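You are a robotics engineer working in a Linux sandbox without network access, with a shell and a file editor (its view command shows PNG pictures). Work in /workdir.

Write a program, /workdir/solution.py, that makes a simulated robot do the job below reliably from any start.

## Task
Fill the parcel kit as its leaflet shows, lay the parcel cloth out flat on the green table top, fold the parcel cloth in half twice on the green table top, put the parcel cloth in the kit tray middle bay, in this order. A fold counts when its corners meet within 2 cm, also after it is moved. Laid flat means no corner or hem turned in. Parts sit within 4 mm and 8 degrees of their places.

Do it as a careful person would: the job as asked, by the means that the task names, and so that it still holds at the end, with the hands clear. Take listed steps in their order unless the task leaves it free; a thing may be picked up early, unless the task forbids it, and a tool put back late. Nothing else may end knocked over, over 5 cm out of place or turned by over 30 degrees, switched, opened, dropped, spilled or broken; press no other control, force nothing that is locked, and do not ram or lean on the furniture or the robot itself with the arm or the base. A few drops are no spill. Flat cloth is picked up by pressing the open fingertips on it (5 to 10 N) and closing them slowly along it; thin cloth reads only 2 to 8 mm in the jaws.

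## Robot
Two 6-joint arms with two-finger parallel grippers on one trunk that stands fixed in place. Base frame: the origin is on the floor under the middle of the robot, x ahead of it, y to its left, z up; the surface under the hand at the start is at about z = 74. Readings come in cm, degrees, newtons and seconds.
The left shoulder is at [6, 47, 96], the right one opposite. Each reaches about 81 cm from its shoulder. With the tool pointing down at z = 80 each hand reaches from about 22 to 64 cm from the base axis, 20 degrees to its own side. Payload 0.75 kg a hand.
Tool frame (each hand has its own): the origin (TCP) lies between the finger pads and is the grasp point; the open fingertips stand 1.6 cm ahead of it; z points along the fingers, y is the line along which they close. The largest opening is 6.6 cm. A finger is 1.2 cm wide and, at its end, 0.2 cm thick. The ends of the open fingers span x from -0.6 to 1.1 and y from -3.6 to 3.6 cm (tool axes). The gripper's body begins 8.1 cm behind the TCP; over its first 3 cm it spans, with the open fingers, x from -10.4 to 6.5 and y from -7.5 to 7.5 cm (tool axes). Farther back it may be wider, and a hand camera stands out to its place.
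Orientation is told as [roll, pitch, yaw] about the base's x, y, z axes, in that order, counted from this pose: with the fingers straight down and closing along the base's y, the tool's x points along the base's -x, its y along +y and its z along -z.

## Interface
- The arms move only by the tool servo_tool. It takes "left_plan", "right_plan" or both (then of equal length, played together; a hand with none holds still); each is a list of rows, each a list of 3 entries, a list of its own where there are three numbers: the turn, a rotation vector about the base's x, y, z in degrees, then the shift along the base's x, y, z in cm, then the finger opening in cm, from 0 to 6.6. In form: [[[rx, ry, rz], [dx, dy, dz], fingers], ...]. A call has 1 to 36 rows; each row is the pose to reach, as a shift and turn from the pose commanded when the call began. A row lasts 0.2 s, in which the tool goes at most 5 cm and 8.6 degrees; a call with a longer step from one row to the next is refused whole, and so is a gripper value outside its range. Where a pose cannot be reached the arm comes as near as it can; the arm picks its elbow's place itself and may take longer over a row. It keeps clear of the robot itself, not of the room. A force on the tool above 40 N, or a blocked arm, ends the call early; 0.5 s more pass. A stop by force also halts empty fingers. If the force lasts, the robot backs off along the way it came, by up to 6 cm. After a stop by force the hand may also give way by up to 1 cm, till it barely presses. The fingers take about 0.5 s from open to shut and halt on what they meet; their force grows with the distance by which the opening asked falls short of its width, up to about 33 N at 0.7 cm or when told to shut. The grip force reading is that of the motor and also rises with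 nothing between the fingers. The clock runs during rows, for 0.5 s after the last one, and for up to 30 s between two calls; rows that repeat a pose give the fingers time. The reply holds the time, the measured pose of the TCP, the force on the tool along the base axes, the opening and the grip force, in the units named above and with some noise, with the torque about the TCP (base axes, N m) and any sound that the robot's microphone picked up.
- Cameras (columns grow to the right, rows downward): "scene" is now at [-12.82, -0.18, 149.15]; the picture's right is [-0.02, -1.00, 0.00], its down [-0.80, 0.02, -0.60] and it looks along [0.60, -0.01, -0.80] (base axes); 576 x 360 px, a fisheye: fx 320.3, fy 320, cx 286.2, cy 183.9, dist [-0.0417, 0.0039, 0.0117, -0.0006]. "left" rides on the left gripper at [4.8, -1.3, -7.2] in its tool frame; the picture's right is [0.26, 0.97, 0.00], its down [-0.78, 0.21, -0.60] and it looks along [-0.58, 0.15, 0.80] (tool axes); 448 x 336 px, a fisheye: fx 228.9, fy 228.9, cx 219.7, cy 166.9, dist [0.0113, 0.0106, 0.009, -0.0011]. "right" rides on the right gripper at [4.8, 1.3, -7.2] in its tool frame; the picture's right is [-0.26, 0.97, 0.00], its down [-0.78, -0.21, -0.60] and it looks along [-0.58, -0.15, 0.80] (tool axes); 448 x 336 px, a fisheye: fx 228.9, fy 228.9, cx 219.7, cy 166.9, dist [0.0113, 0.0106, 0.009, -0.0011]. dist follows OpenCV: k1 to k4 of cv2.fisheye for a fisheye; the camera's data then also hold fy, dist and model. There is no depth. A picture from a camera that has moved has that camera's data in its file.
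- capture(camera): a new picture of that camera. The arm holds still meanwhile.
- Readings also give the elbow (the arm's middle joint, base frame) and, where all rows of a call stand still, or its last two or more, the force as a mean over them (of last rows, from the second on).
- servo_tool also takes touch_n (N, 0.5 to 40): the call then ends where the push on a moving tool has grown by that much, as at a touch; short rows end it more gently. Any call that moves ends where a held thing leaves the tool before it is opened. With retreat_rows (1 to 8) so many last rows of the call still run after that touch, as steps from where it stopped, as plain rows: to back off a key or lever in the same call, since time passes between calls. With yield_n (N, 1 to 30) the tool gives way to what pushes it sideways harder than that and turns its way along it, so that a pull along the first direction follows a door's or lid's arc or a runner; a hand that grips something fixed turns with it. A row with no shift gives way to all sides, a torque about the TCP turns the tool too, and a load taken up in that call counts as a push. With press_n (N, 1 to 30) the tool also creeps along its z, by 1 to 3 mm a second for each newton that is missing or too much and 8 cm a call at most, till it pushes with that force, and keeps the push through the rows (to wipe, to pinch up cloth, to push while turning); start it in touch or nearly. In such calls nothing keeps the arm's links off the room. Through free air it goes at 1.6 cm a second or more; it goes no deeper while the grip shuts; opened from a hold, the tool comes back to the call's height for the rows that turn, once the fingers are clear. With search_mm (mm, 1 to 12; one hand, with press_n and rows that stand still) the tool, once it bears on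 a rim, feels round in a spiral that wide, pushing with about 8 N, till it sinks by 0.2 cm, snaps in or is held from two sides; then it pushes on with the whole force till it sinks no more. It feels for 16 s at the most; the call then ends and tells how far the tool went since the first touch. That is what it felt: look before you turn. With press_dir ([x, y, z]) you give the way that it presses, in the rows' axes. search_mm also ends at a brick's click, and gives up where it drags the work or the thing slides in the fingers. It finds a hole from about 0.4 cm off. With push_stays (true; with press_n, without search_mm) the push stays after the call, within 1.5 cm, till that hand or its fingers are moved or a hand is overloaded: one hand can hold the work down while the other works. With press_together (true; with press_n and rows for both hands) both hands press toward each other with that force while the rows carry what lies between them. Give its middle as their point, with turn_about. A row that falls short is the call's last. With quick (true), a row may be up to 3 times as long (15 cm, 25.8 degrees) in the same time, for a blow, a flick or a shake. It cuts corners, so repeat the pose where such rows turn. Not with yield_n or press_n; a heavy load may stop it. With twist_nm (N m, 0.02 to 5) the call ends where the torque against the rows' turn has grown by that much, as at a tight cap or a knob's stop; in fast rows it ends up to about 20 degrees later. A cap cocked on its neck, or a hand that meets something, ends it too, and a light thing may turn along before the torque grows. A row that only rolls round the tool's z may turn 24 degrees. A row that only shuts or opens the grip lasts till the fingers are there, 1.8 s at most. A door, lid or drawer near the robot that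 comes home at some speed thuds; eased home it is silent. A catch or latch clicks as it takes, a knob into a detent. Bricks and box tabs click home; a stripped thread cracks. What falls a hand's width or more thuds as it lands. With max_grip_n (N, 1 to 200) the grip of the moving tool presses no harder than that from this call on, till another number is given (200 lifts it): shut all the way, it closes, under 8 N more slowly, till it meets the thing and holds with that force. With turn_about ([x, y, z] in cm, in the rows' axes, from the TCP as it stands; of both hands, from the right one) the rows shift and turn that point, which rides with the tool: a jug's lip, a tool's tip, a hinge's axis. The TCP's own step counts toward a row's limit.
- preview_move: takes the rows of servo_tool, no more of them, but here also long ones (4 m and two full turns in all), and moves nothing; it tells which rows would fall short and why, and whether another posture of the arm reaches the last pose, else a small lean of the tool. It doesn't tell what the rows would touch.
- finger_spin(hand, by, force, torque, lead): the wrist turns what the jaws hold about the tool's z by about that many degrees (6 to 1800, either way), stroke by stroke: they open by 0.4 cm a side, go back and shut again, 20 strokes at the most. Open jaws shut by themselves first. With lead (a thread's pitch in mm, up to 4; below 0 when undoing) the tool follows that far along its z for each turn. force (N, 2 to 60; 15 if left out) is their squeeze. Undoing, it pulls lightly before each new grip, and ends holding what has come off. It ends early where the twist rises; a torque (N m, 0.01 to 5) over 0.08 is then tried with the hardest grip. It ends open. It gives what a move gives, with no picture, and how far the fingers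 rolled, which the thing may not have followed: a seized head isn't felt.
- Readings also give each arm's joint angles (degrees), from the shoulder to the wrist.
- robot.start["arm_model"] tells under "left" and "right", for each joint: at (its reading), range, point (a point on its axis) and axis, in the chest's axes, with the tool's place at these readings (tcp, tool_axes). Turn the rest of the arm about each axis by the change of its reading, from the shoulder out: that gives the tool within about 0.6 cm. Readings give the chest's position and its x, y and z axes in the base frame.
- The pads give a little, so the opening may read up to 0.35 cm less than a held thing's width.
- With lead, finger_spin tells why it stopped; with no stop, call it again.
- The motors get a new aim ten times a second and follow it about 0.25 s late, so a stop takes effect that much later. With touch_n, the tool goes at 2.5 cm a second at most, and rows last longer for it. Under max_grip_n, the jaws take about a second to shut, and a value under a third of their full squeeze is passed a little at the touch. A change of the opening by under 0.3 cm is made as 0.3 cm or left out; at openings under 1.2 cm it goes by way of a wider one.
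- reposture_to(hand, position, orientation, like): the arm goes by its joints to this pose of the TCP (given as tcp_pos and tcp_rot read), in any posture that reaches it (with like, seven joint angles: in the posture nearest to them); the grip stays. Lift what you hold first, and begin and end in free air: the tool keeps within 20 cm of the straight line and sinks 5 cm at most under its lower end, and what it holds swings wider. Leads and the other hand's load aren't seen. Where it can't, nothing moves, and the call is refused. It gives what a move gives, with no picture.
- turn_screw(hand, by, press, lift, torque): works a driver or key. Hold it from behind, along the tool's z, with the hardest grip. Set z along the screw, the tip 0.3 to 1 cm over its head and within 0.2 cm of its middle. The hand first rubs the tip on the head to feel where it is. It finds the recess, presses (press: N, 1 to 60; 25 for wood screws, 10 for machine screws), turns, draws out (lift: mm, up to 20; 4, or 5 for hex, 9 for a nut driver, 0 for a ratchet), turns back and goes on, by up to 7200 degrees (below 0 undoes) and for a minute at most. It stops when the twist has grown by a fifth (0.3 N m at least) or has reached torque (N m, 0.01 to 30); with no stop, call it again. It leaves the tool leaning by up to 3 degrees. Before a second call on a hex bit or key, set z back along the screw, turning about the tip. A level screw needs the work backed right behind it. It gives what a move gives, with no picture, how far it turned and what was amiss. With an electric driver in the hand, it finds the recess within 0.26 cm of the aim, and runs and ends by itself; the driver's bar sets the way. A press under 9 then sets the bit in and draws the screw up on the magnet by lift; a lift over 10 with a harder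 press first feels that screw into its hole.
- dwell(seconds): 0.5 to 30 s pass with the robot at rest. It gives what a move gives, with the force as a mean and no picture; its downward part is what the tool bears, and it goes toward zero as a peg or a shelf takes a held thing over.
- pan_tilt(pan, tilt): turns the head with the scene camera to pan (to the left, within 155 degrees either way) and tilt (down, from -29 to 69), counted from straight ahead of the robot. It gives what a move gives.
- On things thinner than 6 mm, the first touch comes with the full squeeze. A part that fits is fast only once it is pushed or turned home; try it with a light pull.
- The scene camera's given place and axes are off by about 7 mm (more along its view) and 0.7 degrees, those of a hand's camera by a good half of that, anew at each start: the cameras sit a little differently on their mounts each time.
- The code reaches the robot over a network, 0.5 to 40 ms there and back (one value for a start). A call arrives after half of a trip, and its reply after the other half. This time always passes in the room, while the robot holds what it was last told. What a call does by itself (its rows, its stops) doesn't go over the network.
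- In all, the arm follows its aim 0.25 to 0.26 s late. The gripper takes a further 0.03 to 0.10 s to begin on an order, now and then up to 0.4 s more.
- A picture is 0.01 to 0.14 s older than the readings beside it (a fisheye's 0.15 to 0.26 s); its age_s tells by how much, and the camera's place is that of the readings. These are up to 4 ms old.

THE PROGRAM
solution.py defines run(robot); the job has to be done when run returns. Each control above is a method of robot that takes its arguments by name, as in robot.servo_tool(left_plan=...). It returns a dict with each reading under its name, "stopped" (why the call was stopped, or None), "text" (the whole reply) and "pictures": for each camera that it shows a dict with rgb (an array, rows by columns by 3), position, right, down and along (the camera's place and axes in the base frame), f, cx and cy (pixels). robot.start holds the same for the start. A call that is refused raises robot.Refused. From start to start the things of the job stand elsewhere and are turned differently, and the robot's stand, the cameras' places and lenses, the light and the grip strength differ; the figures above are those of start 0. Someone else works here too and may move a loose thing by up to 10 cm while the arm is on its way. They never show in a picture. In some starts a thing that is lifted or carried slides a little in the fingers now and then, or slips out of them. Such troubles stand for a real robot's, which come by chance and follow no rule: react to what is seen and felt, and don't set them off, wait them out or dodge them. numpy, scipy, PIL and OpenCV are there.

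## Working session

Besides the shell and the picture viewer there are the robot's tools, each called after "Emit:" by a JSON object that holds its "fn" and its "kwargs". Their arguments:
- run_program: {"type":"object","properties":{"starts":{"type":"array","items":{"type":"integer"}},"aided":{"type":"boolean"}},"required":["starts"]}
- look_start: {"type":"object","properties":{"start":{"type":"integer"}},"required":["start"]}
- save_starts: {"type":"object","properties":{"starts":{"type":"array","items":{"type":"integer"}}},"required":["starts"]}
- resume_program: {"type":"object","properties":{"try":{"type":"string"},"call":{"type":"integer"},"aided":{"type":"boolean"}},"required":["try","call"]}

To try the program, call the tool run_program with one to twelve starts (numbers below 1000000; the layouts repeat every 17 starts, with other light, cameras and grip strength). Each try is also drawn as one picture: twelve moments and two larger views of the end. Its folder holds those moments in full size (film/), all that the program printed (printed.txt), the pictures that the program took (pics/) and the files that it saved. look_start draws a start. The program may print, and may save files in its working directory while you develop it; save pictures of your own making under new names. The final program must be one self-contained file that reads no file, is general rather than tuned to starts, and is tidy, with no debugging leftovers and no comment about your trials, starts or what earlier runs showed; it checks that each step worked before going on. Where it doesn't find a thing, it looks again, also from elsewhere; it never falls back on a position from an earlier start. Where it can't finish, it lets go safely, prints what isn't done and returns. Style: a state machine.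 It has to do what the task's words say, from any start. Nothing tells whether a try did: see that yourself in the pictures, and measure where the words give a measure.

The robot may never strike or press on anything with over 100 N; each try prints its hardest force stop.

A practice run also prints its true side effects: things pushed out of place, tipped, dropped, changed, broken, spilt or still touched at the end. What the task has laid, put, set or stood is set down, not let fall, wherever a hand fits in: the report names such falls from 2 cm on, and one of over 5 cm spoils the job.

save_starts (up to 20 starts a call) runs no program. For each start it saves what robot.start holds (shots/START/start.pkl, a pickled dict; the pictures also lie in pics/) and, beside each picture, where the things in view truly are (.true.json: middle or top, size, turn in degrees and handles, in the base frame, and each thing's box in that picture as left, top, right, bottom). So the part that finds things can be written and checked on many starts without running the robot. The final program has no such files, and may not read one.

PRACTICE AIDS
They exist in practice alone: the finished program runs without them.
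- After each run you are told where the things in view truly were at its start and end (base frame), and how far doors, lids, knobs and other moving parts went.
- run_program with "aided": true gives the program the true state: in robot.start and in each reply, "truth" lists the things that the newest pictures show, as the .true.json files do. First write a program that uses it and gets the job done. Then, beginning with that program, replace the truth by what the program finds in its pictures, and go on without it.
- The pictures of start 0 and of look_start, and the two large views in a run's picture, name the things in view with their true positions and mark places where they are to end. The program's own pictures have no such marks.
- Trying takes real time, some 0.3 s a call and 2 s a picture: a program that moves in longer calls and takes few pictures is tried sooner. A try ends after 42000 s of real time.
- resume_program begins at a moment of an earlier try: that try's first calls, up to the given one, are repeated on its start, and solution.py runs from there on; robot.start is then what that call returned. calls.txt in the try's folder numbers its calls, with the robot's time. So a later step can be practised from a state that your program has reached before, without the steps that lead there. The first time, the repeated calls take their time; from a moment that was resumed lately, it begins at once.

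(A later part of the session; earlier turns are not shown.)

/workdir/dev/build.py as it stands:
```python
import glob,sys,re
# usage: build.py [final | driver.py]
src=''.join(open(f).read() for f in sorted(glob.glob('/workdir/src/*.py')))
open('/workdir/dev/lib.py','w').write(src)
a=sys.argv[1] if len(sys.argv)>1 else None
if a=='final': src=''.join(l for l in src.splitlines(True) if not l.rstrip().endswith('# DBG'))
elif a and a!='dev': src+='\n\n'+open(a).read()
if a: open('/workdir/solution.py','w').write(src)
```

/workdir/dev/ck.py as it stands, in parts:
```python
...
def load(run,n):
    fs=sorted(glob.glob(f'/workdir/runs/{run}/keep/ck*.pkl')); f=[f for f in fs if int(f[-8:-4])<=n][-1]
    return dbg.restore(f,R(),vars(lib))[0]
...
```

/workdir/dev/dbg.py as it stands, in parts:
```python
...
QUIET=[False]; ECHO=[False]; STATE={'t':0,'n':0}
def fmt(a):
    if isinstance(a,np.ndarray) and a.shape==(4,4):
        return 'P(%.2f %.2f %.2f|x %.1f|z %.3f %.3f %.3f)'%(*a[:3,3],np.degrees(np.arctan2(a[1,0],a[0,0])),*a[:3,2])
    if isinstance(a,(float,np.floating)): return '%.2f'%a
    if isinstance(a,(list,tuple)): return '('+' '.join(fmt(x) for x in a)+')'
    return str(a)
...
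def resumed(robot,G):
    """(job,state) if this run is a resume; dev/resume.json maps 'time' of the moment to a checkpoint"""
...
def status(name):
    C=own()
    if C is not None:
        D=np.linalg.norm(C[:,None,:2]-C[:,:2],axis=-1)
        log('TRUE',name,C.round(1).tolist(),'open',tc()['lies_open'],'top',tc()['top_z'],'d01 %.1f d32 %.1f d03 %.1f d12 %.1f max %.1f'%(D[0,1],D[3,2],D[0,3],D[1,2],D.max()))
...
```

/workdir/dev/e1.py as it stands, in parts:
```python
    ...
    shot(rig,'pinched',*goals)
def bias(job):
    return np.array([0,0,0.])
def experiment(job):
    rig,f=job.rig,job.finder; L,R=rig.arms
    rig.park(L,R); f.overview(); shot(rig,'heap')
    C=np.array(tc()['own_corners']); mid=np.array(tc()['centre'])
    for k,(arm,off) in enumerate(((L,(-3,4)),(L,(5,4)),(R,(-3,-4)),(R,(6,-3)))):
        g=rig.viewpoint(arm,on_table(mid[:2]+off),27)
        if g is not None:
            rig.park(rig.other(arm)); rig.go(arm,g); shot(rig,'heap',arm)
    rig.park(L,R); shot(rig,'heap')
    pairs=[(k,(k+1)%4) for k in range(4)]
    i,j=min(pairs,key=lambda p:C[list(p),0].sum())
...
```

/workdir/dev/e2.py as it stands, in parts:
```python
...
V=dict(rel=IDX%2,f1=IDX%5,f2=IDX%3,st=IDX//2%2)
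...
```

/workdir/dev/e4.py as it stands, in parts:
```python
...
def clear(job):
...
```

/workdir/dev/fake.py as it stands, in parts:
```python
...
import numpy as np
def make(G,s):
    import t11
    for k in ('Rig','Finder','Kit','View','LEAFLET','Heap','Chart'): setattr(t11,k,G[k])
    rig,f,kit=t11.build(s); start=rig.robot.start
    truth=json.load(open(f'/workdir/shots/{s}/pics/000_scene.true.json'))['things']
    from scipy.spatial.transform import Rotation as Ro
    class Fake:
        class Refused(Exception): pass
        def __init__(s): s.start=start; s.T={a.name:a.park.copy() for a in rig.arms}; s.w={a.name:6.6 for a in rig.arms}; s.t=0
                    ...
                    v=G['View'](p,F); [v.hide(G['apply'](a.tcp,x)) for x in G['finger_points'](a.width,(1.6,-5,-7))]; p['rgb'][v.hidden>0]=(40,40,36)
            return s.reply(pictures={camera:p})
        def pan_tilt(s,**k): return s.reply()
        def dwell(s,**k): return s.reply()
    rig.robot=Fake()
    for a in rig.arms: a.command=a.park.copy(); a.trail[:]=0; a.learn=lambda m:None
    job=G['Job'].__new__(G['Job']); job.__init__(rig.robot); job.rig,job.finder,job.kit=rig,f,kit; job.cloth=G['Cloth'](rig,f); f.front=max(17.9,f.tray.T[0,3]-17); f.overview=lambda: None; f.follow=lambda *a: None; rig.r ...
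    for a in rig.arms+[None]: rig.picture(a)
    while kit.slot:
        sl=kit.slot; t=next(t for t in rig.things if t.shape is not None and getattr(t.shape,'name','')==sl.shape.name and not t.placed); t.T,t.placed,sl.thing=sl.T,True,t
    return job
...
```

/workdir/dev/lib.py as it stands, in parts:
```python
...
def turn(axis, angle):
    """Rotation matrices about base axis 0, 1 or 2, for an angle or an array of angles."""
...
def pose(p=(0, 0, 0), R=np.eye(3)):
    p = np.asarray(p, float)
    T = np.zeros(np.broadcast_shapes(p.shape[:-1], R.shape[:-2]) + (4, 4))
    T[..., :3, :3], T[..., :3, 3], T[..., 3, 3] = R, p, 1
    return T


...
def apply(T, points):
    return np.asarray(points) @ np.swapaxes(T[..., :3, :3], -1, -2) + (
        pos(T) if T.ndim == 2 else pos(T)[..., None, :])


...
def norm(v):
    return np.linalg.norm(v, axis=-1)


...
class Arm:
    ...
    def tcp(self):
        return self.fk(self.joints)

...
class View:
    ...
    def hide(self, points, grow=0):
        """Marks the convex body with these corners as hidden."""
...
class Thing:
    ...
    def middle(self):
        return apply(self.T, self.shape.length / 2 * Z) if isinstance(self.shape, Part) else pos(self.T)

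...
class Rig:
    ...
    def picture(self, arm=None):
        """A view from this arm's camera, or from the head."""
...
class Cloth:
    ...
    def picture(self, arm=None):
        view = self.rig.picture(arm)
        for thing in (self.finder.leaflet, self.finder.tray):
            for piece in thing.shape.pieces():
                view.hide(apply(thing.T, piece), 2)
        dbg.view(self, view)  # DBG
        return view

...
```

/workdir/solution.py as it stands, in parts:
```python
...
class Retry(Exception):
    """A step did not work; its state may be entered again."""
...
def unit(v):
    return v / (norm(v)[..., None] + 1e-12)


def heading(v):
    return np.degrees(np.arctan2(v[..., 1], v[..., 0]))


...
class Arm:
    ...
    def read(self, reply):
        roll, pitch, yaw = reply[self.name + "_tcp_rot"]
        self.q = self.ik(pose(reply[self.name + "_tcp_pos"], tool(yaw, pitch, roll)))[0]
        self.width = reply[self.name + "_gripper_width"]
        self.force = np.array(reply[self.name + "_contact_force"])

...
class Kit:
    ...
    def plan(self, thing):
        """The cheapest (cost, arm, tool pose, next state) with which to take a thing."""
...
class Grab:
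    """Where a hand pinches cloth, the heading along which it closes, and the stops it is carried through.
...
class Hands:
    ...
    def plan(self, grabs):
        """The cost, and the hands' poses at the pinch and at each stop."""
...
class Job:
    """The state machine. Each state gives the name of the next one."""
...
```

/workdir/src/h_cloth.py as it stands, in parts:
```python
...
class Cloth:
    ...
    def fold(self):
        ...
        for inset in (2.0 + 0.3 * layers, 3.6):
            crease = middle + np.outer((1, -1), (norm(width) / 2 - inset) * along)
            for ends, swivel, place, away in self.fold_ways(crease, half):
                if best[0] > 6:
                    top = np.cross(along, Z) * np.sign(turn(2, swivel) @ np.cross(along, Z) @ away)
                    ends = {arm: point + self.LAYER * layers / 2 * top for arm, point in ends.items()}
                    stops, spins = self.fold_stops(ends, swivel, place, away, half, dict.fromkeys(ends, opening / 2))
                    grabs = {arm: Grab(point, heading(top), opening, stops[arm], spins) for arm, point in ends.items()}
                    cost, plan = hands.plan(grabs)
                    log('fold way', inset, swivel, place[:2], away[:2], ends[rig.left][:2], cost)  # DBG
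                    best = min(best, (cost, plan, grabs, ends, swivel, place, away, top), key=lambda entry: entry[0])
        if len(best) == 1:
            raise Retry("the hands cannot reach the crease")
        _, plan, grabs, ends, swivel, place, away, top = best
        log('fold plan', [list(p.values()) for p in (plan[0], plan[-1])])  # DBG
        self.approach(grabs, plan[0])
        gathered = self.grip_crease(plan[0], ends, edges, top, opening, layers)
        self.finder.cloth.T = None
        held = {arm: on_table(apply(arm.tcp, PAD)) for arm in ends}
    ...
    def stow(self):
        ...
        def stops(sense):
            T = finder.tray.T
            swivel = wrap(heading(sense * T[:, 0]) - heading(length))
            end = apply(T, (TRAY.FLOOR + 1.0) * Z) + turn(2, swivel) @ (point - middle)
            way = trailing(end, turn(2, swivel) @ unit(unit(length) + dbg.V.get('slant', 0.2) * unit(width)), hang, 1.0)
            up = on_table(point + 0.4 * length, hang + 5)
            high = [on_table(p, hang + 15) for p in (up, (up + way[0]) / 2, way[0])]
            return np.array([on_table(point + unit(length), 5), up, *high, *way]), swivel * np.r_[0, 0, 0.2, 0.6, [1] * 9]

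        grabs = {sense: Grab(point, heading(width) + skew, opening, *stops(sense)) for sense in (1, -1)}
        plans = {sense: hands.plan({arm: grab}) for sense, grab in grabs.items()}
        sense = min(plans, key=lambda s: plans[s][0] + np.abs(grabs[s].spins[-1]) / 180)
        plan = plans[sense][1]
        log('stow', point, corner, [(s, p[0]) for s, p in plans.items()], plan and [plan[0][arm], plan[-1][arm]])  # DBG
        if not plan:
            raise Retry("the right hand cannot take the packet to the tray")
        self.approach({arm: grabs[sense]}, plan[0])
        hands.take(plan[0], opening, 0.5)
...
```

```bash
cd /workdir && cat src/f_kit.py
```

```text
# ---------------------------------------------------------------- filling the kit

class Slot:
    """A place for a shape in a host, whose top is the rim of that place."""

    def __init__(self, shape, host, place):
        self.shape, self.host, self.place, self.thing = shape, host, place, None
        self.spins = np.arange(0, 360, 180 if isinstance(shape, Block) else 90 if shape.sides == 4 else 15)

    @property
    def T(self):
        return self.host.T @ pose(self.place)


def wide(shape):
    return min(OPEN, shape.width + 2.2)


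def holds(arm, shape):
    return -shape.give < arm.width - shape.width < 0.35


def grasps(shape, T):
    """Tool poses that hold a shape lying or standing at T, their costs, and a label for how it sits in the hand."""
    if isinstance(shape, Block):
        along, yaw, pitch = mesh(np.arange(-8, 9, 2), (0, 180), (-40, -25, -12, 0, 12, 25, 35)).T
        poses = pose(along[:, None] * X, tool(yaw, pitch))
        poses[:, 2, 3] = (-1.1 if T[2, 3] > shape.top + 0.2 else -1.7) - lowest_tip(poses)
        return T @ poses, np.abs(along) / 3 + np.abs(pitch - 5) / 40, np.arange(len(poses))
    if T[2, 2] > 0.9:
        yaws = heading(T[:, 0]) + np.arange(0, 360, 90 if shape.sides == 4 else 15)
        yaw, pitch = mesh(yaws, np.arange(-75, 46, 15)).T
        poses = pose(apply(T, shape.grip * Z), tool(yaw, pitch)) @ pose((-0.2, 0, -0.3))
        return poses, (pitch / 30) ** 2 + 0.3 * (pitch < 0), pitch
    height, yaw, pitch, roll = mesh((shape.grip - 0.7, shape.length / 2 + 0.5), heading(T[:, 2]) + np.array([0, 180]),
                                    (-60, -45, -35, -20, 0, 20, 35), (0, -12, 12, -24, 24)).T
    poses = pose(apply(T, height[:, None] * Z), tool(yaw, 0, roll) @ turn(1, pitch)) @ pose((-0.2, 0, -0.7))
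    surface = T[2, 3] - shape.profile[0, 1]
    sunk = np.maximum(0, surface + 0.25 - lowest_tip(poses, 0.8 * wide(shape)))
    poses[:, :3, 3] += sunk[:, None] * (Z + np.tan(np.radians(roll))[:, None] * -turn(2, yaw)[..., 1])
    costs = np.abs(pitch) / 90 + (shape.grip - height) / 8 + (roll / 12) ** 2
    return poses, costs, 1000 * height + yaw + pitch / 1000


def gripped(shape, held):
    """The pose in the hand once the fingers have squared it up."""
    axis = held[:3, 0 if isinstance(shape, Block) else 2]
    R = swing(axis, unit(axis * (1, 0, 1))) @ held[:3, :3]
    if isinstance(shape, Block):
        R = swing(R[:, 1], np.sign(R[1, 1]) * Y) @ R
    elif shape.sides == 4:
        R = R @ turn(2, wrap(heading(R[1]), 90))
    return pose(pos(held) * (1, 0, 1), R)


def carried(shape, before, after):
    """The level move that takes a shape from one pose to the other, or None if it is a large one."""
    if abs(before[2, 2] - after[2, 2]) > 0.3 or abs(before[2, 3] - after[2, 3]) > 0.6:
        return None
    if isinstance(shape, Block):
        centre, spin = np.zeros(3), wrap(heading(after[:, 0]) - heading(before[:, 0]), 180)
    elif before[2, 2] < 0.9:
        centre = shape.length / 2 * Z
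        spin = wrap(heading(after[:, 2]) - heading(before[:, 2]), 180 if shape.reversible else 360)
    else:
        centre, spin = np.zeros(3), wrap(heading(after[:, 0]) - heading(before[:, 0]), 90) * (shape.sides == 4)
    a, b = apply(before, centre), apply(after, centre)
    return pose(b, turn(2, spin)) @ pose(-a) if norm(b - a) < 1.5 and abs(spin) < 20 else None


class Kit:
    """Takes the blocks and parts and seats them, in the leaflet's order."""

    def __init__(self, rig, finder):
        self.rig, self.finder = rig, finder
        self.slots = [Slot(shape, finder.tray, (0, side * TRAY.SIDE_BAY, TRAY.FLOOR + 4))
                      for shape, side in ((BLACK, 1), (PINK, -1))]
        for shape, block, holes in ((REEL, finder.black, (0, 3)), (BOTTLE, finder.black, (1, 2)),
                                    (CANDLE, finder.pink, (0, 4)), (WAX, finder.pink, (1, 3)), (SEAL, finder.pink, (2,))):
            self.slots += [Slot(shape, block, (block.shape.holes[k][0], 0, -4)) for k in holes]

    @property
    def slot(self):
        return next((slot for slot in self.slots if not slot.thing), None)

    # ------------------------------------------------------------ planning

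    def picks(self, arm, thing):
        """The best (cost, tool pose, pose in the hand) for each way to hold the thing, cheapest first."""
        shape, best = thing.shape, {}
        variants = [thing.T]
        if not thing.standing and shape.reversible:
            variants.append(thing.T @ pose(shape.length * Z, turn(0, 180)))
        for k, T in enumerate(variants):
            poses, costs, labels = grasps(shape, T)
            costs = costs + self.rig.effort(arm, poses, backed(poses, 7), wide(shape), [thing])
            for n in np.argsort(costs)[:np.isfinite(costs).sum()]:
                if (k, labels[n]) not in best:
                    best[k, labels[n]] = costs[n], poses[n], gripped(shape, inv(poses[n]) @ T)
        return sorted(best.values(), key=lambda entry: entry[0])

    def seat_pose(self, held, spins):
        poses = self.slot.T @ pose(R=turn(2, spins)) @ inv(held)
        poses[..., 2, 3] += np.maximum(0.05, self.slot.host.T[2, 3] + 0.25 - lowest_tip(poses))
        return poses

    def seating(self, helds):
        """For each pose in the right hand, the cost and the spin of the best way to seat it."""
        slot = self.slot
        poses = self.seat_pose(np.array(helds)[:, None], slot.spins).reshape(-1, 4, 4)
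        costs = self.rig.effort(self.rig.right, poses, shifted(poses, 7 * Z), min(OPEN, slot.shape.width + 1.0),
                            [slot.host, self.finder.tray])
        costs = (costs + 20 * (poses[:, 2, 2] > -0.75)).reshape(len(helds), -1)
        return costs.min(1), slot.spins[costs.argmin(1)]

    def free_spots(self, thing):
        """Spots on the table for a thing, their costs and the room around them, best first."""
        finder = self.finder
        spots = mesh(np.arange(24, 58, 1.5), np.arange(-45, 45, 1.5))
        others = [t for t in self.rig.things if t.T is not None and t is not thing]
        room = np.min([t.distance(on_table(spots, 1.0)) for t in others] + [TRAY.beside(finder.tray.T, spots)], 0)
        room = np.minimum(room, spots[:, 0] - finder.front + 3)
        reach = norm(spots - self.rig.right.shoulder[:2])
        costs = (np.maximum(0, reach - 55) / 4 + 3 * (reach > 68) + np.maximum(0, 7 - room) ** 2 / 8
                 + np.maximum(0, 29 - spots[:, 0]) / 6 + norm(spots - thing.middle[:2]) / 100)
        if thing.shape is not self.slot.shape:
            costs += 5 * (norm(spots - thing.middle[:2]) < 10)
        order = np.argsort(np.where(room > 2.8, costs, np.inf))[:(room > 2.8).sum()]
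        return spots[order], costs[order], room[order]

    def staging(self, arm, thing, held, free):
        """The cost and the thing's pose for the best free spot from which the right hand can take it."""
        shape, (spots, costs, room) = thing.shape, free
        postures = [(0, 2.8, pose(4 * Z))] if isinstance(shape, Block) else [
            (0, 2.8, np.eye(4)), (8, 6.5, shifted(shape.lying((0, 0), 0), -TABLE * Z))]
        for extra, need, posture in postures:
            grasp = posture @ inv(held)
            if grasp[2, 2] > -0.2 or lowest_tip(grasp) < 0:
                continue
            roomy = np.flatnonzero(room > need)
            for batch in (roomy[:12], roomy[12:80:2], roomy[80::4]):
                index, spins = mesh(batch, np.arange(0, 360, 15)).T
                places = pose(on_table(spots[index]), turn(2, spins))
                able = np.flatnonzero(arm.ik(places @ grasp)[1] > 4)
                if isinstance(shape, Block):
                    able = able[self.finder.vacant(apply(places[able] @ posture, shape.skin)[..., :2], thing)]
                able = able[::1 + len(able) // 150]
                poses = places[able] @ grasp
                total = costs[index[able]] + self.rig.effort(arm, poses, backed(poses, 7), wide(shape), [thing])
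                if np.isfinite(total).any():
                    return extra + total.min(), places[able[total.argmin()]] @ posture
        return np.inf, None

    def handover(self, block, left_ways):
        """The best (cost, left way, block's pose in the air, pose in the right hand) for passing a block on."""
        left, right = self.rig.arms
        poses, costs, _ = grasps(block.shape, np.eye(4))
        costs = costs + self.seating(inv(poses))[0]
        x, y, z, yaw = mesh((33, 29, 38), (0, -5, 5), (93, 97), np.arange(0, 360, 22.5)).T
        stages = pose(np.c_[x, y, z], turn(2, yaw))
        takers = [(costs[k], poses[k], right.hand(poses[k]), right.ik(stages @ poses[k])[1] > 1)
                  for k in np.argsort(costs)[:np.isfinite(costs).sum()]]
        givers = [(way, left.hand(inv(way[2])), left.ik(stages @ inv(way[2]))[1] > 1) for way in left_ways]
        pairs = sorted(itertools.product(givers, takers), key=lambda pair: pair[0][0][0] + pair[1][0])
        for (way, left_hand, left_able), (cost, taking, right_hand, right_able) in pairs:
            giving, near = inv(way[2]), stages[left_able & right_able]
            if not len(near) or norm(pos(giving) - pos(taking)) < 5 or apart(left_hand, right_hand) < 2.5:
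                continue
            efforts = sum(self.rig.effort(arm, near @ T, backed(near @ T, 8), OPEN, [block])
                          for arm, T in ((left, giving), (right, taking)))
            for k in np.argsort(efforts)[:4]:
                if np.isfinite(efforts[k]) and apart(left.balls(near[k] @ giving, OPEN),
                                                     right.balls(near[k] @ taking, OPEN)) > 2.2:
                    return way[0] + cost + efforts[k], way, near[k], inv(taking)
        return np.inf, None, None, None

    def plan(self, thing):
        """The cheapest (cost, arm, tool pose, next state) with which to take a thing."""
        left, right = self.rig.arms
        wanted = thing.shape is self.slot.shape
        detour = 4 * thing.standing + 6 * thing.handled
        ways = {right: self.picks(right, thing)}
        plans = [(np.inf, None, None, None)]
        if wanted and thing.standing and ways[right]:
            extras = self.seating([held for _, _, held in ways[right]])[0]
            plans += [(cost + extra, right, T, "seat") for (cost, T, _), extra in zip(ways[right], extras)]
        best = min(plans, key=lambda p: p[0])
        if best[0] < max(detour, 1):
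            return best
        ways[left] = self.picks(left, thing)
        if wanted and isinstance(thing.shape, Block):
            cost, way, _, _ = self.handover(thing, ways[left])
            if cost + 2 < best[0]:
                best = (cost + 2, left, way[1], "pass on")
            detour += 20
        free = self.free_spots(thing)
        for cost, T, held, arm in sorted((way + (arm,) for arm in ways for way in ways[arm]), key=lambda w: w[0])[:40]:
            if cost + detour + 0.5 < best[0]:
                total = cost + detour + self.staging(arm, thing, held, free)[0]
                best = min(best, (total, arm, T, "set down"), key=lambda p: p[0])
        return best

    def choose(self):
        """The thing to take next and its plan: one for the next slot, or else one that stands in its way."""
        loose = [t for t in self.finder.loose([self.finder.black, self.finder.pink] + self.finder.parts)
                 if t.T is not None]
        wanted = sorted((t for t in loose if t.shape is self.slot.shape),
                        key=lambda t: norm(t.middle - self.rig.right.shoulder) + 30 * (not t.standing))
        if not wanted:
            raise Retry(f"no {self.slot.shape.name} is in sight")
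        neighbours = sorted((t for t in loose if t not in wanted), key=lambda t: t.distance(wanted[0].middle))
        for thing in wanted + neighbours[:3]:
            plan = self.plan(thing)
            log('plan', thing.shape.name, thing.T, plan[0], plan[1] and plan[1].name, plan[2:])  # DBG
            if plan[1]:
                return thing, plan
        raise Retry(f"no hand can get at the {self.slot.shape.name}")

    # ------------------------------------------------------------ taking

    def spot(self, thing, view):
        """Measures where a thing on the table is now."""
        if isinstance(thing.shape, Part):
            return self.finder.track(thing, [view])
        return self.finder.find_block(thing, view)

    def take(self):
        """Picks up the next thing; tells what is to be done with it."""
        rig = self.rig
        thing, (_, arm, grasp, errand) = self.choose()
        shape = thing.shape
        rig.park(rig.other(arm))
        arm.grip = wide(shape)
        rig.go(arm, backed(grasp, 7))
        for _ in range(3):
            before, view = thing.T, rig.picture(arm)
            if not self.spot(thing, view):
                snap('lost', view, [(shape, before)])  # DBG
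                self.finder.lose(thing)
                raise Retry(f"the {shape.name} is not where it was")
            log('spot', shape.name, thing.T, pos(thing.T) - pos(before), dbg.truth(thing), 'grasp', grasp)  # DBG
            snap('spot', view, [(shape, thing.T)])  # DBG
            self.finder.refresh(view)
            change = carried(shape, before, thing.T)
            if change is None:
                return "take"
            grasp = change @ grasp
            if norm(apply(change, thing.middle) - thing.middle) < 0.6:
                break
        if not np.isfinite(self.rig.effort(arm, grasp[None], backed(grasp, 4)[None], wide(shape), [thing])[0]):
            return "take"
        rig.slide(arm, backed(grasp, 4), grasp, step=2.0)
        self.grip(arm, thing)
        rig.slide(arm, shifted(arm.tcp, 5 * Z), step=2.0)
        self.inspect(arm)
        return errand

    def grip(self, arm, thing):
        self.rig.fingers({arm: 0}, thing.shape.squeeze)
        log('grip', thing.shape.name, arm.width, thing.shape.width, arm.force)  # DBG
        if not holds(arm, thing.shape):
            width = arm.width
            self.let_go(arm, wide(thing.shape))
            if isinstance(thing.shape, Part):
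                self.finder.lose(thing)
            raise Retry(f"the fingers shut to {width} cm, not on the {thing.shape.name}")
        T = thing.T
        if not thing.standing and thing.shape.reversible and apply(inv(T), pos(arm.tcp))[2] < thing.shape.length / 2:
            T = T @ pose(thing.shape.length * Z, turn(0, 180))
        arm.load = thing
        arm.held = arm.taken = gripped(thing.shape, inv(arm.tcp) @ T)

    def let_go(self, arm, opening, away=7):
        self.rig.fingers({arm: opening})
        arm.load = None
        self.rig.slide(arm, backed(arm.tcp, away), step=2.0)

    def inspect(self, arm):
        """Measures how the load sits in the fingers; gives the view, with the load hidden."""
        thing, tcp = arm.load, arm.tcp
        shape = thing.shape
        if not holds(arm, shape):
            raise Retry(f"the {shape.name} has left the fingers")
        view = self.rig.picture(arm)
        T = tcp @ arm.taken
        if isinstance(shape, Block):
            shape = shape.squashed(arm.width)
            starts = [tcp @ pose((x, 0, z), turn(1, tilt)) @ arm.taken
                      for x, z, tilt in ((0, 0, 0), (0, 0.6, 0), (0, 0, 6), (0, 0, -6), (0.7, 0, 0), (-0.7, 0, 0))]
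            firm, loose = (1, 1, 1, 0.2, 0.1, 0.1), (2, 4, 1.5, 0.5, 0.15, 0.4)
        else:
            x, z, tilt = mesh(np.linspace(-1.2, 1.2, 13), np.linspace(-0.5, 1.5, 9), np.linspace(-24, 24, 13)).T
            poses = tcp @ pose(np.c_[x, 0 * x, z], turn(1, tilt)) @ arm.taken
            scores = shape.rate([view], poses) - 0.03 * (np.abs(x) + np.abs(z) + np.abs(tilt) / 15)
            starts = [T, tcp @ arm.held] + [poses[k] for k in np.argsort(-scores)[:2]]
            firm, loose = (0.5, 0.7, 0.01, 0.1, 0.06, 0.05), (0.7, 4, 0.01, 0.25, 0.08, 0.5)
        fit = Fit([view], shape, T, firm, (5, 3, 2), tcp, 1.0)
        slipped = max((Fit([view], shape, start, loose, (8, 5, 3, 2), tcp) for start in starts), key=lambda f: f.count)
        log('inspect', shape.name, [(f.count, round(f.quality, 2), (pos(f.T) - pos(T)) @ tcp[:3, :3], rotvec(f.T[:3, :3] @ T[:3, :3].T) @ tcp[:3, :3]) for f in (fit, slipped)])  # DBG
        if slipped.quality > max(0.35, fit.quality + 0.13):
            fit, arm.taken = slipped, inv(tcp) @ slipped.T
        if fit.quality > 0.25:
            arm.held = inv(tcp) @ fit.T
        thing.T = tcp @ arm.held
        log('   held', fit is slipped, dbg.truth(thing))  # DBG
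        snap('inspect', view, [(shape, T), (shape, thing.T)]); keep('inspect%04d' % dbg.STATE['n'], (view.rgb, view.lens, view.frame, view.hidden, view.reference, tcp, T, shape.name, arm.width))  # DBG
        view.hide(apply(thing.T, shape.skin), 5)
        return view

    # ------------------------------------------------------------ passing on

    def pass_block(self):
        rig, (left, right) = self.rig, self.rig.arms
        block = left.load
        _, _, stage, held = self.handover(block, [(0, None, left.held)])
        if stage is None:
            raise Retry("the hands cannot meet on the block")
        rig.go(left, stage @ inv(left.held))
        self.inspect(left)
        right.grip = OPEN
        rig.go(right, backed(block.T @ inv(held), 7))
        view = rig.picture(right)
        fit = Fit([view], block.shape.squashed(left.width), block.T, (1, 1, 1, 0.3, 0.3, 0.2), (8, 5, 3, 2), trust=1.0)
        log('pass', fit.count, fit.quality, block.T, fit.T); snap('pass', view, [(block.shape.squashed(left.width), fit.T)])  # DBG
        if not holds(left, block.shape):
            raise Retry(f"the {block.shape.name} has left the fingers")
        block.T = fit.T if fit.quality > 0.35 else block.T
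        grasp = block.T @ inv(held)
        rig.slide(right, backed(grasp, 3), grasp, step=1.5)
        self.grip(right, block)
        self.let_go(left, OPEN, 8)
        rig.park(left)

    def set_down(self, arm):
        rig, thing = self.rig, arm.load
        _, target = self.staging(arm, thing, arm.held, self.free_spots(thing))
        if target is None:
            raise Retry(f"no free spot for the {thing.shape.name}")
        rig.go(arm, shifted(target @ inv(arm.held), 3 * Z))
        self.inspect(arm)
        goal = target @ inv(arm.held)
        rig.slide(arm, shifted(goal, 1.0 * Z), step=2.0)
        rig.slide(arm, goal, step=0.6, free=False)
        log('set down', target, pos(arm.tcp) - pos(goal), arm.force, goal)  # DBG
        thing.T = target
        thing.handled += thing.standing
        self.let_go(arm, wide(thing.shape))

    def abandon(self, arm):
        """Gets rid of the load: on a free spot, or else straight down on whatever is below."""
        try:
            self.set_down(arm)
        except Retry:
            if arm.load:
                drop = apply(arm.tcp @ arm.held, arm.load.shape.skin)[:, 2].min() - TABLE
                self.rig.follow({arm: self.rig.way(arm, [shifted(arm.tcp, -drop * Z)], 1.0)}, free=False, touch_n=6)
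                self.let_go(arm, wide(arm.load.shape))

    # ------------------------------------------------------------ seating

    def sight_host(self, arm):
        """Measures the load, and the place of what it goes into; tells whether that was found at rest."""
        host = self.slot.host
        view = self.inspect(arm)
        view.floor = host.T[2, 3] - 0.5
        for other in self.rig.things:
            if other.placed and isinstance(other.shape, Part):
                view.hide(apply(other.T, other.shape.skin * (1.15, 1.15, 1)), 2)
        fit = Fit([view], host.shape, host.T, (0.3, 0.3, 0.7, 0.2, 0.2, 0.08), (6, 4, 2))
        log('host', fit.count, fit.quality, pos(fit.T) - pos(host.T), rotvec(fit.T[:3, :3] @ host.T[:3, :3].T), dbg.truth(host)); snap('host', view, [(host.shape, fit.T)])  # DBG
        if fit.quality < 0.3:
            fit = self.finder.find_slab(host, view, 3, (0.3, 0.3, 1.5, 0.5, 0.5, 0.08), least=0.3)
        if not fit:
            raise Retry(f"the {host.shape.name} is not where it was")
        moved = norm(pos(fit.T)[:2] - pos(host.T)[:2])
        self.finder.lay(host, fit.T)
        return moved < 0.7

    def over(self, arm, spin, height):
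        """The tool pose with the load's lowest point so high above the rim."""
        T = self.seat_pose(arm.held, spin)
        return shifted(T, (self.slot.host.T[2, 3] + height - apply(T @ arm.held, self.slot.shape.skin)[:, 2].min()) * Z)

    def vantage(self, arm, view, T):
        """A tool pose near T at which the load and the fingers, as this view has them, hide little of the tray's rim."""
        tray, view = self.finder.tray, copy.copy(view)
        points, along, _ = TRAY.edges(tray.T, view.eye)
        crosswise = np.abs(along @ tray.T[:3, 1]) > 0.7
        shifts = mesh((0, -4, 4), (0, -4, 4, -7, 7), (0, 3, 6))
        poses = shifted(T, shifts)
        costs = norm(shifts) / 25 + self.rig.effort(arm, poses, poses, arm.width, [])
        for k, own in enumerate(poses):
            view.frame = own @ arm.mount
            seen = view.sees(points) & (norm(points - pos(self.slot.T)) < 22)
            costs[k] += 8 / (1 + seen[crosswise].sum()) + 15 / (1 + seen[~crosswise].sum())
        log('vantage', shifts[costs.argmin()], costs.min(), costs[0])  # DBG
        return poses[costs.argmin()]

    def sink_in(self, arm, spin):
        """Lowers a part straight into its hole; tells whether it went in."""
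        self.rig.slide(arm, self.over(arm, spin, 0.45), step=1.5)
        self.rig.settle(arm, self.over(arm, spin, 0.45), pos(arm.held))
        return self.lower(arm, self.over(arm, spin, -0.7)) and self.lower(arm, self.seat_pose(arm.held, spin))

    def tip_in(self, arm, spin):
        """Lowers one end of a block into its bay and against the end wall, then the other; tells whether it is in."""
        rig, home = self.rig, self.slot.T @ pose(R=turn(2, spin))

        def tipped(end, past, height, tilt):
            edge = pose((end * arm.load.shape.half[0], 0, -4))
            return home @ edge @ pose((end * past, 0, height - TRAY.FLOOR), turn(1, end * tilt)) @ inv(arm.held @ edge)

        end = max((1, -1), key=lambda e: arm.ik(tipped(e, -0.7, -1.2, 6))[1])
        rig.slide(arm, tipped(end, -0.7, 2.0, 6), tipped(end, -0.7, 0.6, 6), step=1.5)
        rig.settle(arm, tipped(end, -0.7, 0.6, 6), pos(arm.held), 0.12)
        if not self.lower(arm, tipped(end, -0.7, -1.2, 6)):
            return False
        rig.slide(arm, tipped(end, 0.45, -1.2, 6), tipped(end, 0.45, -1.2, 0), step=0.45, free=False)
        if not self.lower(arm, shifted(self.seat_pose(arm.held, spin), 0.15 * end * home[:3, 0])):
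            return False
        self.inspect(arm)
        return abs(arm.load.T[2, 0]) < 0.05 and arm.load.T[2, 3] < home[2, 3] + 1.2

    def seat(self):
        rig, arm, slot = self.rig, self.rig.right, self.slot
        thing, block = arm.load, isinstance(slot.shape, Block)
        view = self.inspect(arm) if block else None
        (cost,), (spin,) = self.seating([arm.held])
        if not np.isfinite(cost):
            raise Retry(f"the {slot.shape.name} sits badly in the hand")
        for attempt in range(4):
            above = self.over(arm, spin, 3.0)
            if block:
                above = self.vantage(arm, view, above)
            if attempt:
                rig.slide(arm, shifted(arm.tcp, (above - arm.tcp)[2, 3] * Z), above, step=1.5)
            else:
                rig.go(arm, above)
            if self.sight_host(arm) and (self.tip_in if block else self.sink_in)(arm, spin):
                break
        else:
            raise Retry(f"the {slot.shape.name} does not go in")
        thing.T = slot.T @ pose(R=turn(2, spin))
        rig.fingers({arm: slot.shape.width + 1.0})
        arm.load = None
        if block:
            self.press(arm, thing)
        rig.slide(arm, shifted(arm.tcp, 6 * Z), step=2.0)
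        if not self.shows(thing, rig.picture(arm)):
            if not block:
                self.finder.lose(thing)
            raise Retry(f"the {slot.shape.name} is not seen in its place")
        thing.placed, slot.thing = True, thing
        log('seated', slot.shape.name, dbg.truth(thing))  # DBG

    def lower(self, arm, goal):
        """Lowers the tool; tells whether it got there."""
        stopped = self.rig.follow({arm: self.rig.way(arm, [goal], 0.8)}, free=False)
        log('lower', pos(arm.tcp) - pos(goal), arm.force, arm.width)  # DBG
        return not stopped and arm.tcp[2, 3] - goal[2, 3] < 0.35

    def press(self, arm, block):
        """Pushes a block down with a fingertip on each side of its top."""
        touching = shifted(arm.tcp, (block.T[2, 3] - lowest_tip(arm.tcp)) * Z)
        self.rig.slide(arm, shifted(touching, 3 * Z), step=2.0)
        self.rig.fingers({arm: 4.0})
        self.lower(arm, shifted(touching, -0.3 * Z))

    def shows(self, thing, view):
        """Whether this view shows the thing in the next slot."""
        shape = thing.shape
        view.floor = self.slot.host.T[2, 3]
        if isinstance(shape, Block):
            found = self.finder.find_block(thing, view, 3)
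            log('shows', found, thing.T, self.slot.T); snap('shows', view, [(shape, thing.T)])  # DBG
            return found and thing.T[2, 2] > 0.9995 and norm((pos(thing.T) - pos(self.slot.T)) * (1, 1, 3)) < 1.5
        value = shape.score(view, pos(thing.T)[None], thing.T[None, :3, 2])[0][0]
        log('shows', shape.name, value, Fit([view], shape, thing.T, (1, 1, 3, 0.15, 0.15, 0.1), (5, 3, 2)).quality); snap('shows', view, [(shape, thing.T)])  # DBG
        return value > 0.2

    def check_slot(self):
        """Looks whether a thing that was lost at the next slot sits in it after all."""
        rig, slot, finder = self.rig, self.slot, self.finder
        thing = next((t for t in finder.loose(rig.things) if t.shape is slot.shape
                      and (t.T is None or isinstance(t.shape, Block))), None)
        last = None if thing is None else finder.trace if thing.T is None else pos(thing.T)
        if last is not None and norm((last - pos(slot.T))[:2]) < 3:
            for pitch in (0, 25):
                goal = rig.viewpoint(rig.right, pos(slot.T) + 4 * Z, 22, pitches=(pitch, pitch - 10))
                if goal is not None and not slot.thing:
                    rig.go(rig.right, goal)
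                    thing.T = slot.T
                    if self.shows(thing, rig.picture(rig.right)):
                        thing.placed, slot.thing = True, thing
                    elif isinstance(thing.shape, Part):
                        thing.T = None
```

```bash
cd /workdir && cat > dev/t23.py <<'E'
# the kit states on the kinematic stand-in (perception stubbed)
import sys,time; sys.path.insert(0,'/workdir/dev')
import fake,dbg,lib; from lib import *
G=vars(lib); dbg.ECHO[0]=False; dbg.QUIET[0]=True; L=[]
lib.log=lambda *a: L.append(a)
for s in eval(sys.argv[1]):
    job=fake.make(G,s,False); kit=job.kit; lib.holds=lambda a,sh: True
    real_sight,real_shows,real_spot=kit.sight_host,kit.shows,kit.spot
    def guard(f,keep):
        def g(*a):
            saved=[(t,None if t.T is None else t.T.copy()) for t in job.rig.things]
            try: f(*a)
            except Retry as e: pass
            for t,T in saved: t.T=T
            return True
        return g
    kit.sight_host=guard(real_sight,0); kit.shows=guard(real_shows,0); kit.spot=guard(real_spot,0); job.finder.refresh=lambda v:None
    def insp(arm):
        arm.load.T=arm.tcp@arm.held; v=job.rig.picture(arm); v.hide(apply(arm.load.T,arm.load.shape.skin),5); return v
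    kit.inspect=insp
    st='take'; out=[]
    while job.progress<3 and len(out)<14:
        t0=time.process_time()
        try: n=job.STATES[st](job)
        except Retry as e: n='recover'; out.append('RETRY '+str(e)); break
        out.append('%s %.0f'%(st,time.process_time()-t0)); st=n
    print(s,out,[dbg.fmt(a[1:]) for a in L if a[0] in ('vantage',)],'t',job.rig.robot.t); L.clear()
E
sed -i 's/^def make(G,s):/def make(G,s,filled=True):/; s/^    while kit.slot:/    while kit.slot and filled:/' dev/fake.py && timeout 500 python3 dev/t23.py "(0,1,5,8)" 2>&1 | tail -20
```

```text
0 ['take 1', 'pass on 0', 'seat 1', 'take 1', 'pass on 0', 'seat 1', 'take 0', 'set down 0', 'take 0', 'seat 0'] ['([0 4 0] 0.78 15.34)', '([-4 -4  6] 1.37 16.42)'] t 164.70000000000005
1 ['take 1', 'pass on 0', 'seat 1', 'take 1', 'pass on 1', 'seat 1', 'take 0', 'seat 0'] ['([0 4 0] 0.79 15.43)', '([-4  4  0] 1.19 23.36)'] t 142.20000000000002
5 ['take 1', 'pass on 1', 'seat 1', 'take 1', 'pass on 1', 'seat 1', 'take 0', 'seat 0'] ['([-4 -7  0] 1.16 15.92)', '([ 4 -7  0] 1.52 17.39)'] t 146.90000000000003
8 ['take 1', 'pass on 0', 'seat 1', 'take 1', 'pass on 0', 'seat 1', 'take 0', 'seat 0'] ['([-4  4  0] 1.00 17.85)', '([ 4 -7  0] 1.47 17.41)'] t 138.40000000000003
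```

```bash
cd /workdir && df -h /workdir | tail -1 && python3 - <<'E'
p='src/h_cloth.py'; s=open(p).read()
s=s.replace("""                    cost, plan = hands.plan(grabs)
""","""                    cost, plan = hands.plan(grabs)
                    cost += dbg.V.get('D', 0) * (not self.openings) * abs(away[1])  # DBG
""")
s=s.replace("Grab(point, heading(width) + skew, opening, *stops(sense))","Grab(point, heading(unit(width) - skew * unit(length)), opening, *stops(sense))")
open(p,'w').write(s)
E
cat > dev/e5.py <<'E'
# dev driver: whole job, with variants, error capture and a real-time cap
import os, time, traceback
def run(robot):
    if (again := dbg.resumed(robot, globals())): job, state = again
    else: job, state = Job(robot), 'wake'
    s = int(os.getcwd().split('start')[-1]); t0 = time.time()
    dbg.V.update(shots=1, keep=1, D=4)
    if s % 3 == 1: dbg.V.update(stow=(5.5, 3.4, 3.4, 1), slant=0.7)
    if s % 6 == 3: dbg.V.update(stow=(6.4, 2.4, 6.0, 0), slant=0.05)
    def wrap_state(name, f):
        def g(job):
            if time.time() - t0 > 60 * 115 and name not in ('finish', 'stow', 'check'):
                log('TIME UP'); dbg.status('end'); return 'done'
            try: return f(job)
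            except Retry: raise
            except Exception as e:
                log('EXCEPTION', traceback.format_exc()); raise Retry('EXCEPTION ' + repr(e)[:80])
        return g
    Job.STATES = {k: wrap_state(k, f) for k, f in Job.STATES.items()}
    Job.PATIENCE = 11
    job.run(state)
    if job.kit.slot and job.calibrated and time.time() - t0 < 60 * 90:
        log('KIT SKIPPED'); print('kit skipped')
        for slot in job.kit.slots: slot.thing = slot.thing or True
        job.run('inspect')
    log('REAL MIN', (time.time() - t0) / 60)
E
python3 dev/build.py dev/e5.py && python3 -c "
import ast;ast.parse(open('/workdir/solution.py').read())" && timeout 200 python3 dev/t22.py "(4,)" fold | cut -c1-200; grep -n "BIAS" src/*.py dev/e2.py | head; sed -n 1,292p src/d_rig.py | grep -n "DBG"
```

```text
/dev/vda        252G  3.5G   78G   5% /
== 4 front 22.0 board 58.9
inspect>fold 1cpu 10s fold>inspect 2cpu 26s [(85, [24.0, 3.0], [1.0, 0.0], 6.7), (-94, [24.0, 3.0], [1.0, 0.0], inf), (-4, [38.0, 11.0], [-0.0, -1.0], 6.8), (-4, [38.0, 11.0], [-0.0, -1.0], inf), (-4,
inspect>fold 1cpu 4s fold>inspect 1cpu 29s [(89, [34.0, 8.0], [-0.0, -1.0], 5.0)] tilts [12, 0, 0, 36]
inspect>stow 1cpu 9s stow>check 1cpu 53s stow [25.89 -1.69 74.  ] [23.49 -6.27 74.  ] ((1 1.29) (-1 1.36)) (P(26.25 -1.69 75.64|x 180.0|z -0.070 0.000 -0.998) P(31.16 -55.76 77.00|x -179.5|z 0.000 0.0
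43:        dbg.STATE['n'] += 1; dbg.STATE['t'] = reply.get('time', dbg.STATE['t']); dbg.STATE['truth'] = reply.get('truth') or dbg.STATE.get('truth')  # DBG
44:        if name == 'servo_tool' and reply['text'].split('time:')[0].strip(): log('TEXT', reply.get('stopped'), reply['text'].split('time:')[0][:300])  # DBG
131:            log('settle', miss) if VERBOSE else 0  # DBG
215:        log('route: tight', best[0], ends, here, goal)  # DBG
```

```bash
cd /workdir && python3 - <<'E'
p='dev/e5.py'; s=open(p).read()
s=s.replace("""            try: return f(job)
""","""            try:
                n = f(job)
                if name == 'survey': bias(job)
                return n
""")
s=s.replace("def run(robot):","""def bias(job):
    A, B = [], []
    for t in job.finder.parts:
        c = [np.array(u['centre']) for u in dbg.STATE.get('truth') or [] if u['name'] == t.shape.name]
        if t.T is not None and c:
            c = min(c, key=lambda p: norm(p - t.middle))
            if norm(c - t.middle) < 2.5: A.append(c[:2]); B.append(t.middle[:2])
    if len(A) > 3:
        A, B = np.array(A), np.array(B); a, b = A - A.mean(0), B - B.mean(0)
        ang = np.degrees(np.arctan2((a[:, 0] * b[:, 1] - a[:, 1] * b[:, 0]).sum(), (a * b).sum()))
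        R = turn(2, ang); dbg.BIAS[0] = pose(np.r_[B.mean(0), 0] - R @ np.r_[A.mean(0), 0], R); log('BIAS', len(A), ang, B.mean(0) - A.mean(0))
def run(robot):""")
open(p,'w').write(s)
E
python3 dev/build.py dev/e5.py && grep -n "\.name\b" src/b_vision.py | head -5; grep -n "^REEL\|^BOTTLE\|^CANDLE\|^WAX\|^SEAL\|^BLACK\|^PINK" src/b_vision.py | cut -c1-120; python3 -c "
import json;print([t['name'] for t in json.load(open('/workdir/shots/0/pics/000_scene.true.json'))['things']])"
```

```text
216:        self.name, self.materials, self.holes = name, materials, holes
358:        self.name, self.pieces, self.grip, self.sides, self.reversible = name, pieces, grip, sides, reversible
545:BLACK = Block("black foam block", ("black", "robot"),
547:PINK = Block("pink foam block", ("pink",),
549:REEL = Part("thread reel", [(("thread",), [(0, 1.68), (6.2, 1.68)])], 5.5, reversible=True, akin=("wood",))
550:BOTTLE = Part("gum bottle", [(("amber", "cloth"), [(0, 1.6), (5.4, 1.6), (6.3, 1.05)]),
552:CANDLE = Part("candle", [(("white", "tinted"), [(0, 1.0), (8.0, 1.0)])], 6.7, akin=("cloth",))
553:WAX = Part("wax stick", [(("wax", "dark wax"), [(0, 0.8), (9.0, 0.8)])], 7.5, sides=4, reversible=True,
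555:SEAL = Part("parcel seal", [(("amber",), [(0, 1.2), (0.45, 1.2), (1.0, 0.55)]), (("amber",), [(1.0, 0.5), (1.7, 0.5)
['black foam block', 'pink foam block', 'thread reel', 'gum bottle', 'gum bottle', 'thread reel', 'candle', 'wax stick', 'parcel seal', 'wax stick', 'candle', 'parcel cloth', 'green table top', 'kit tray middle bay', 'parcel kit leaflet', 'kit tray']
```

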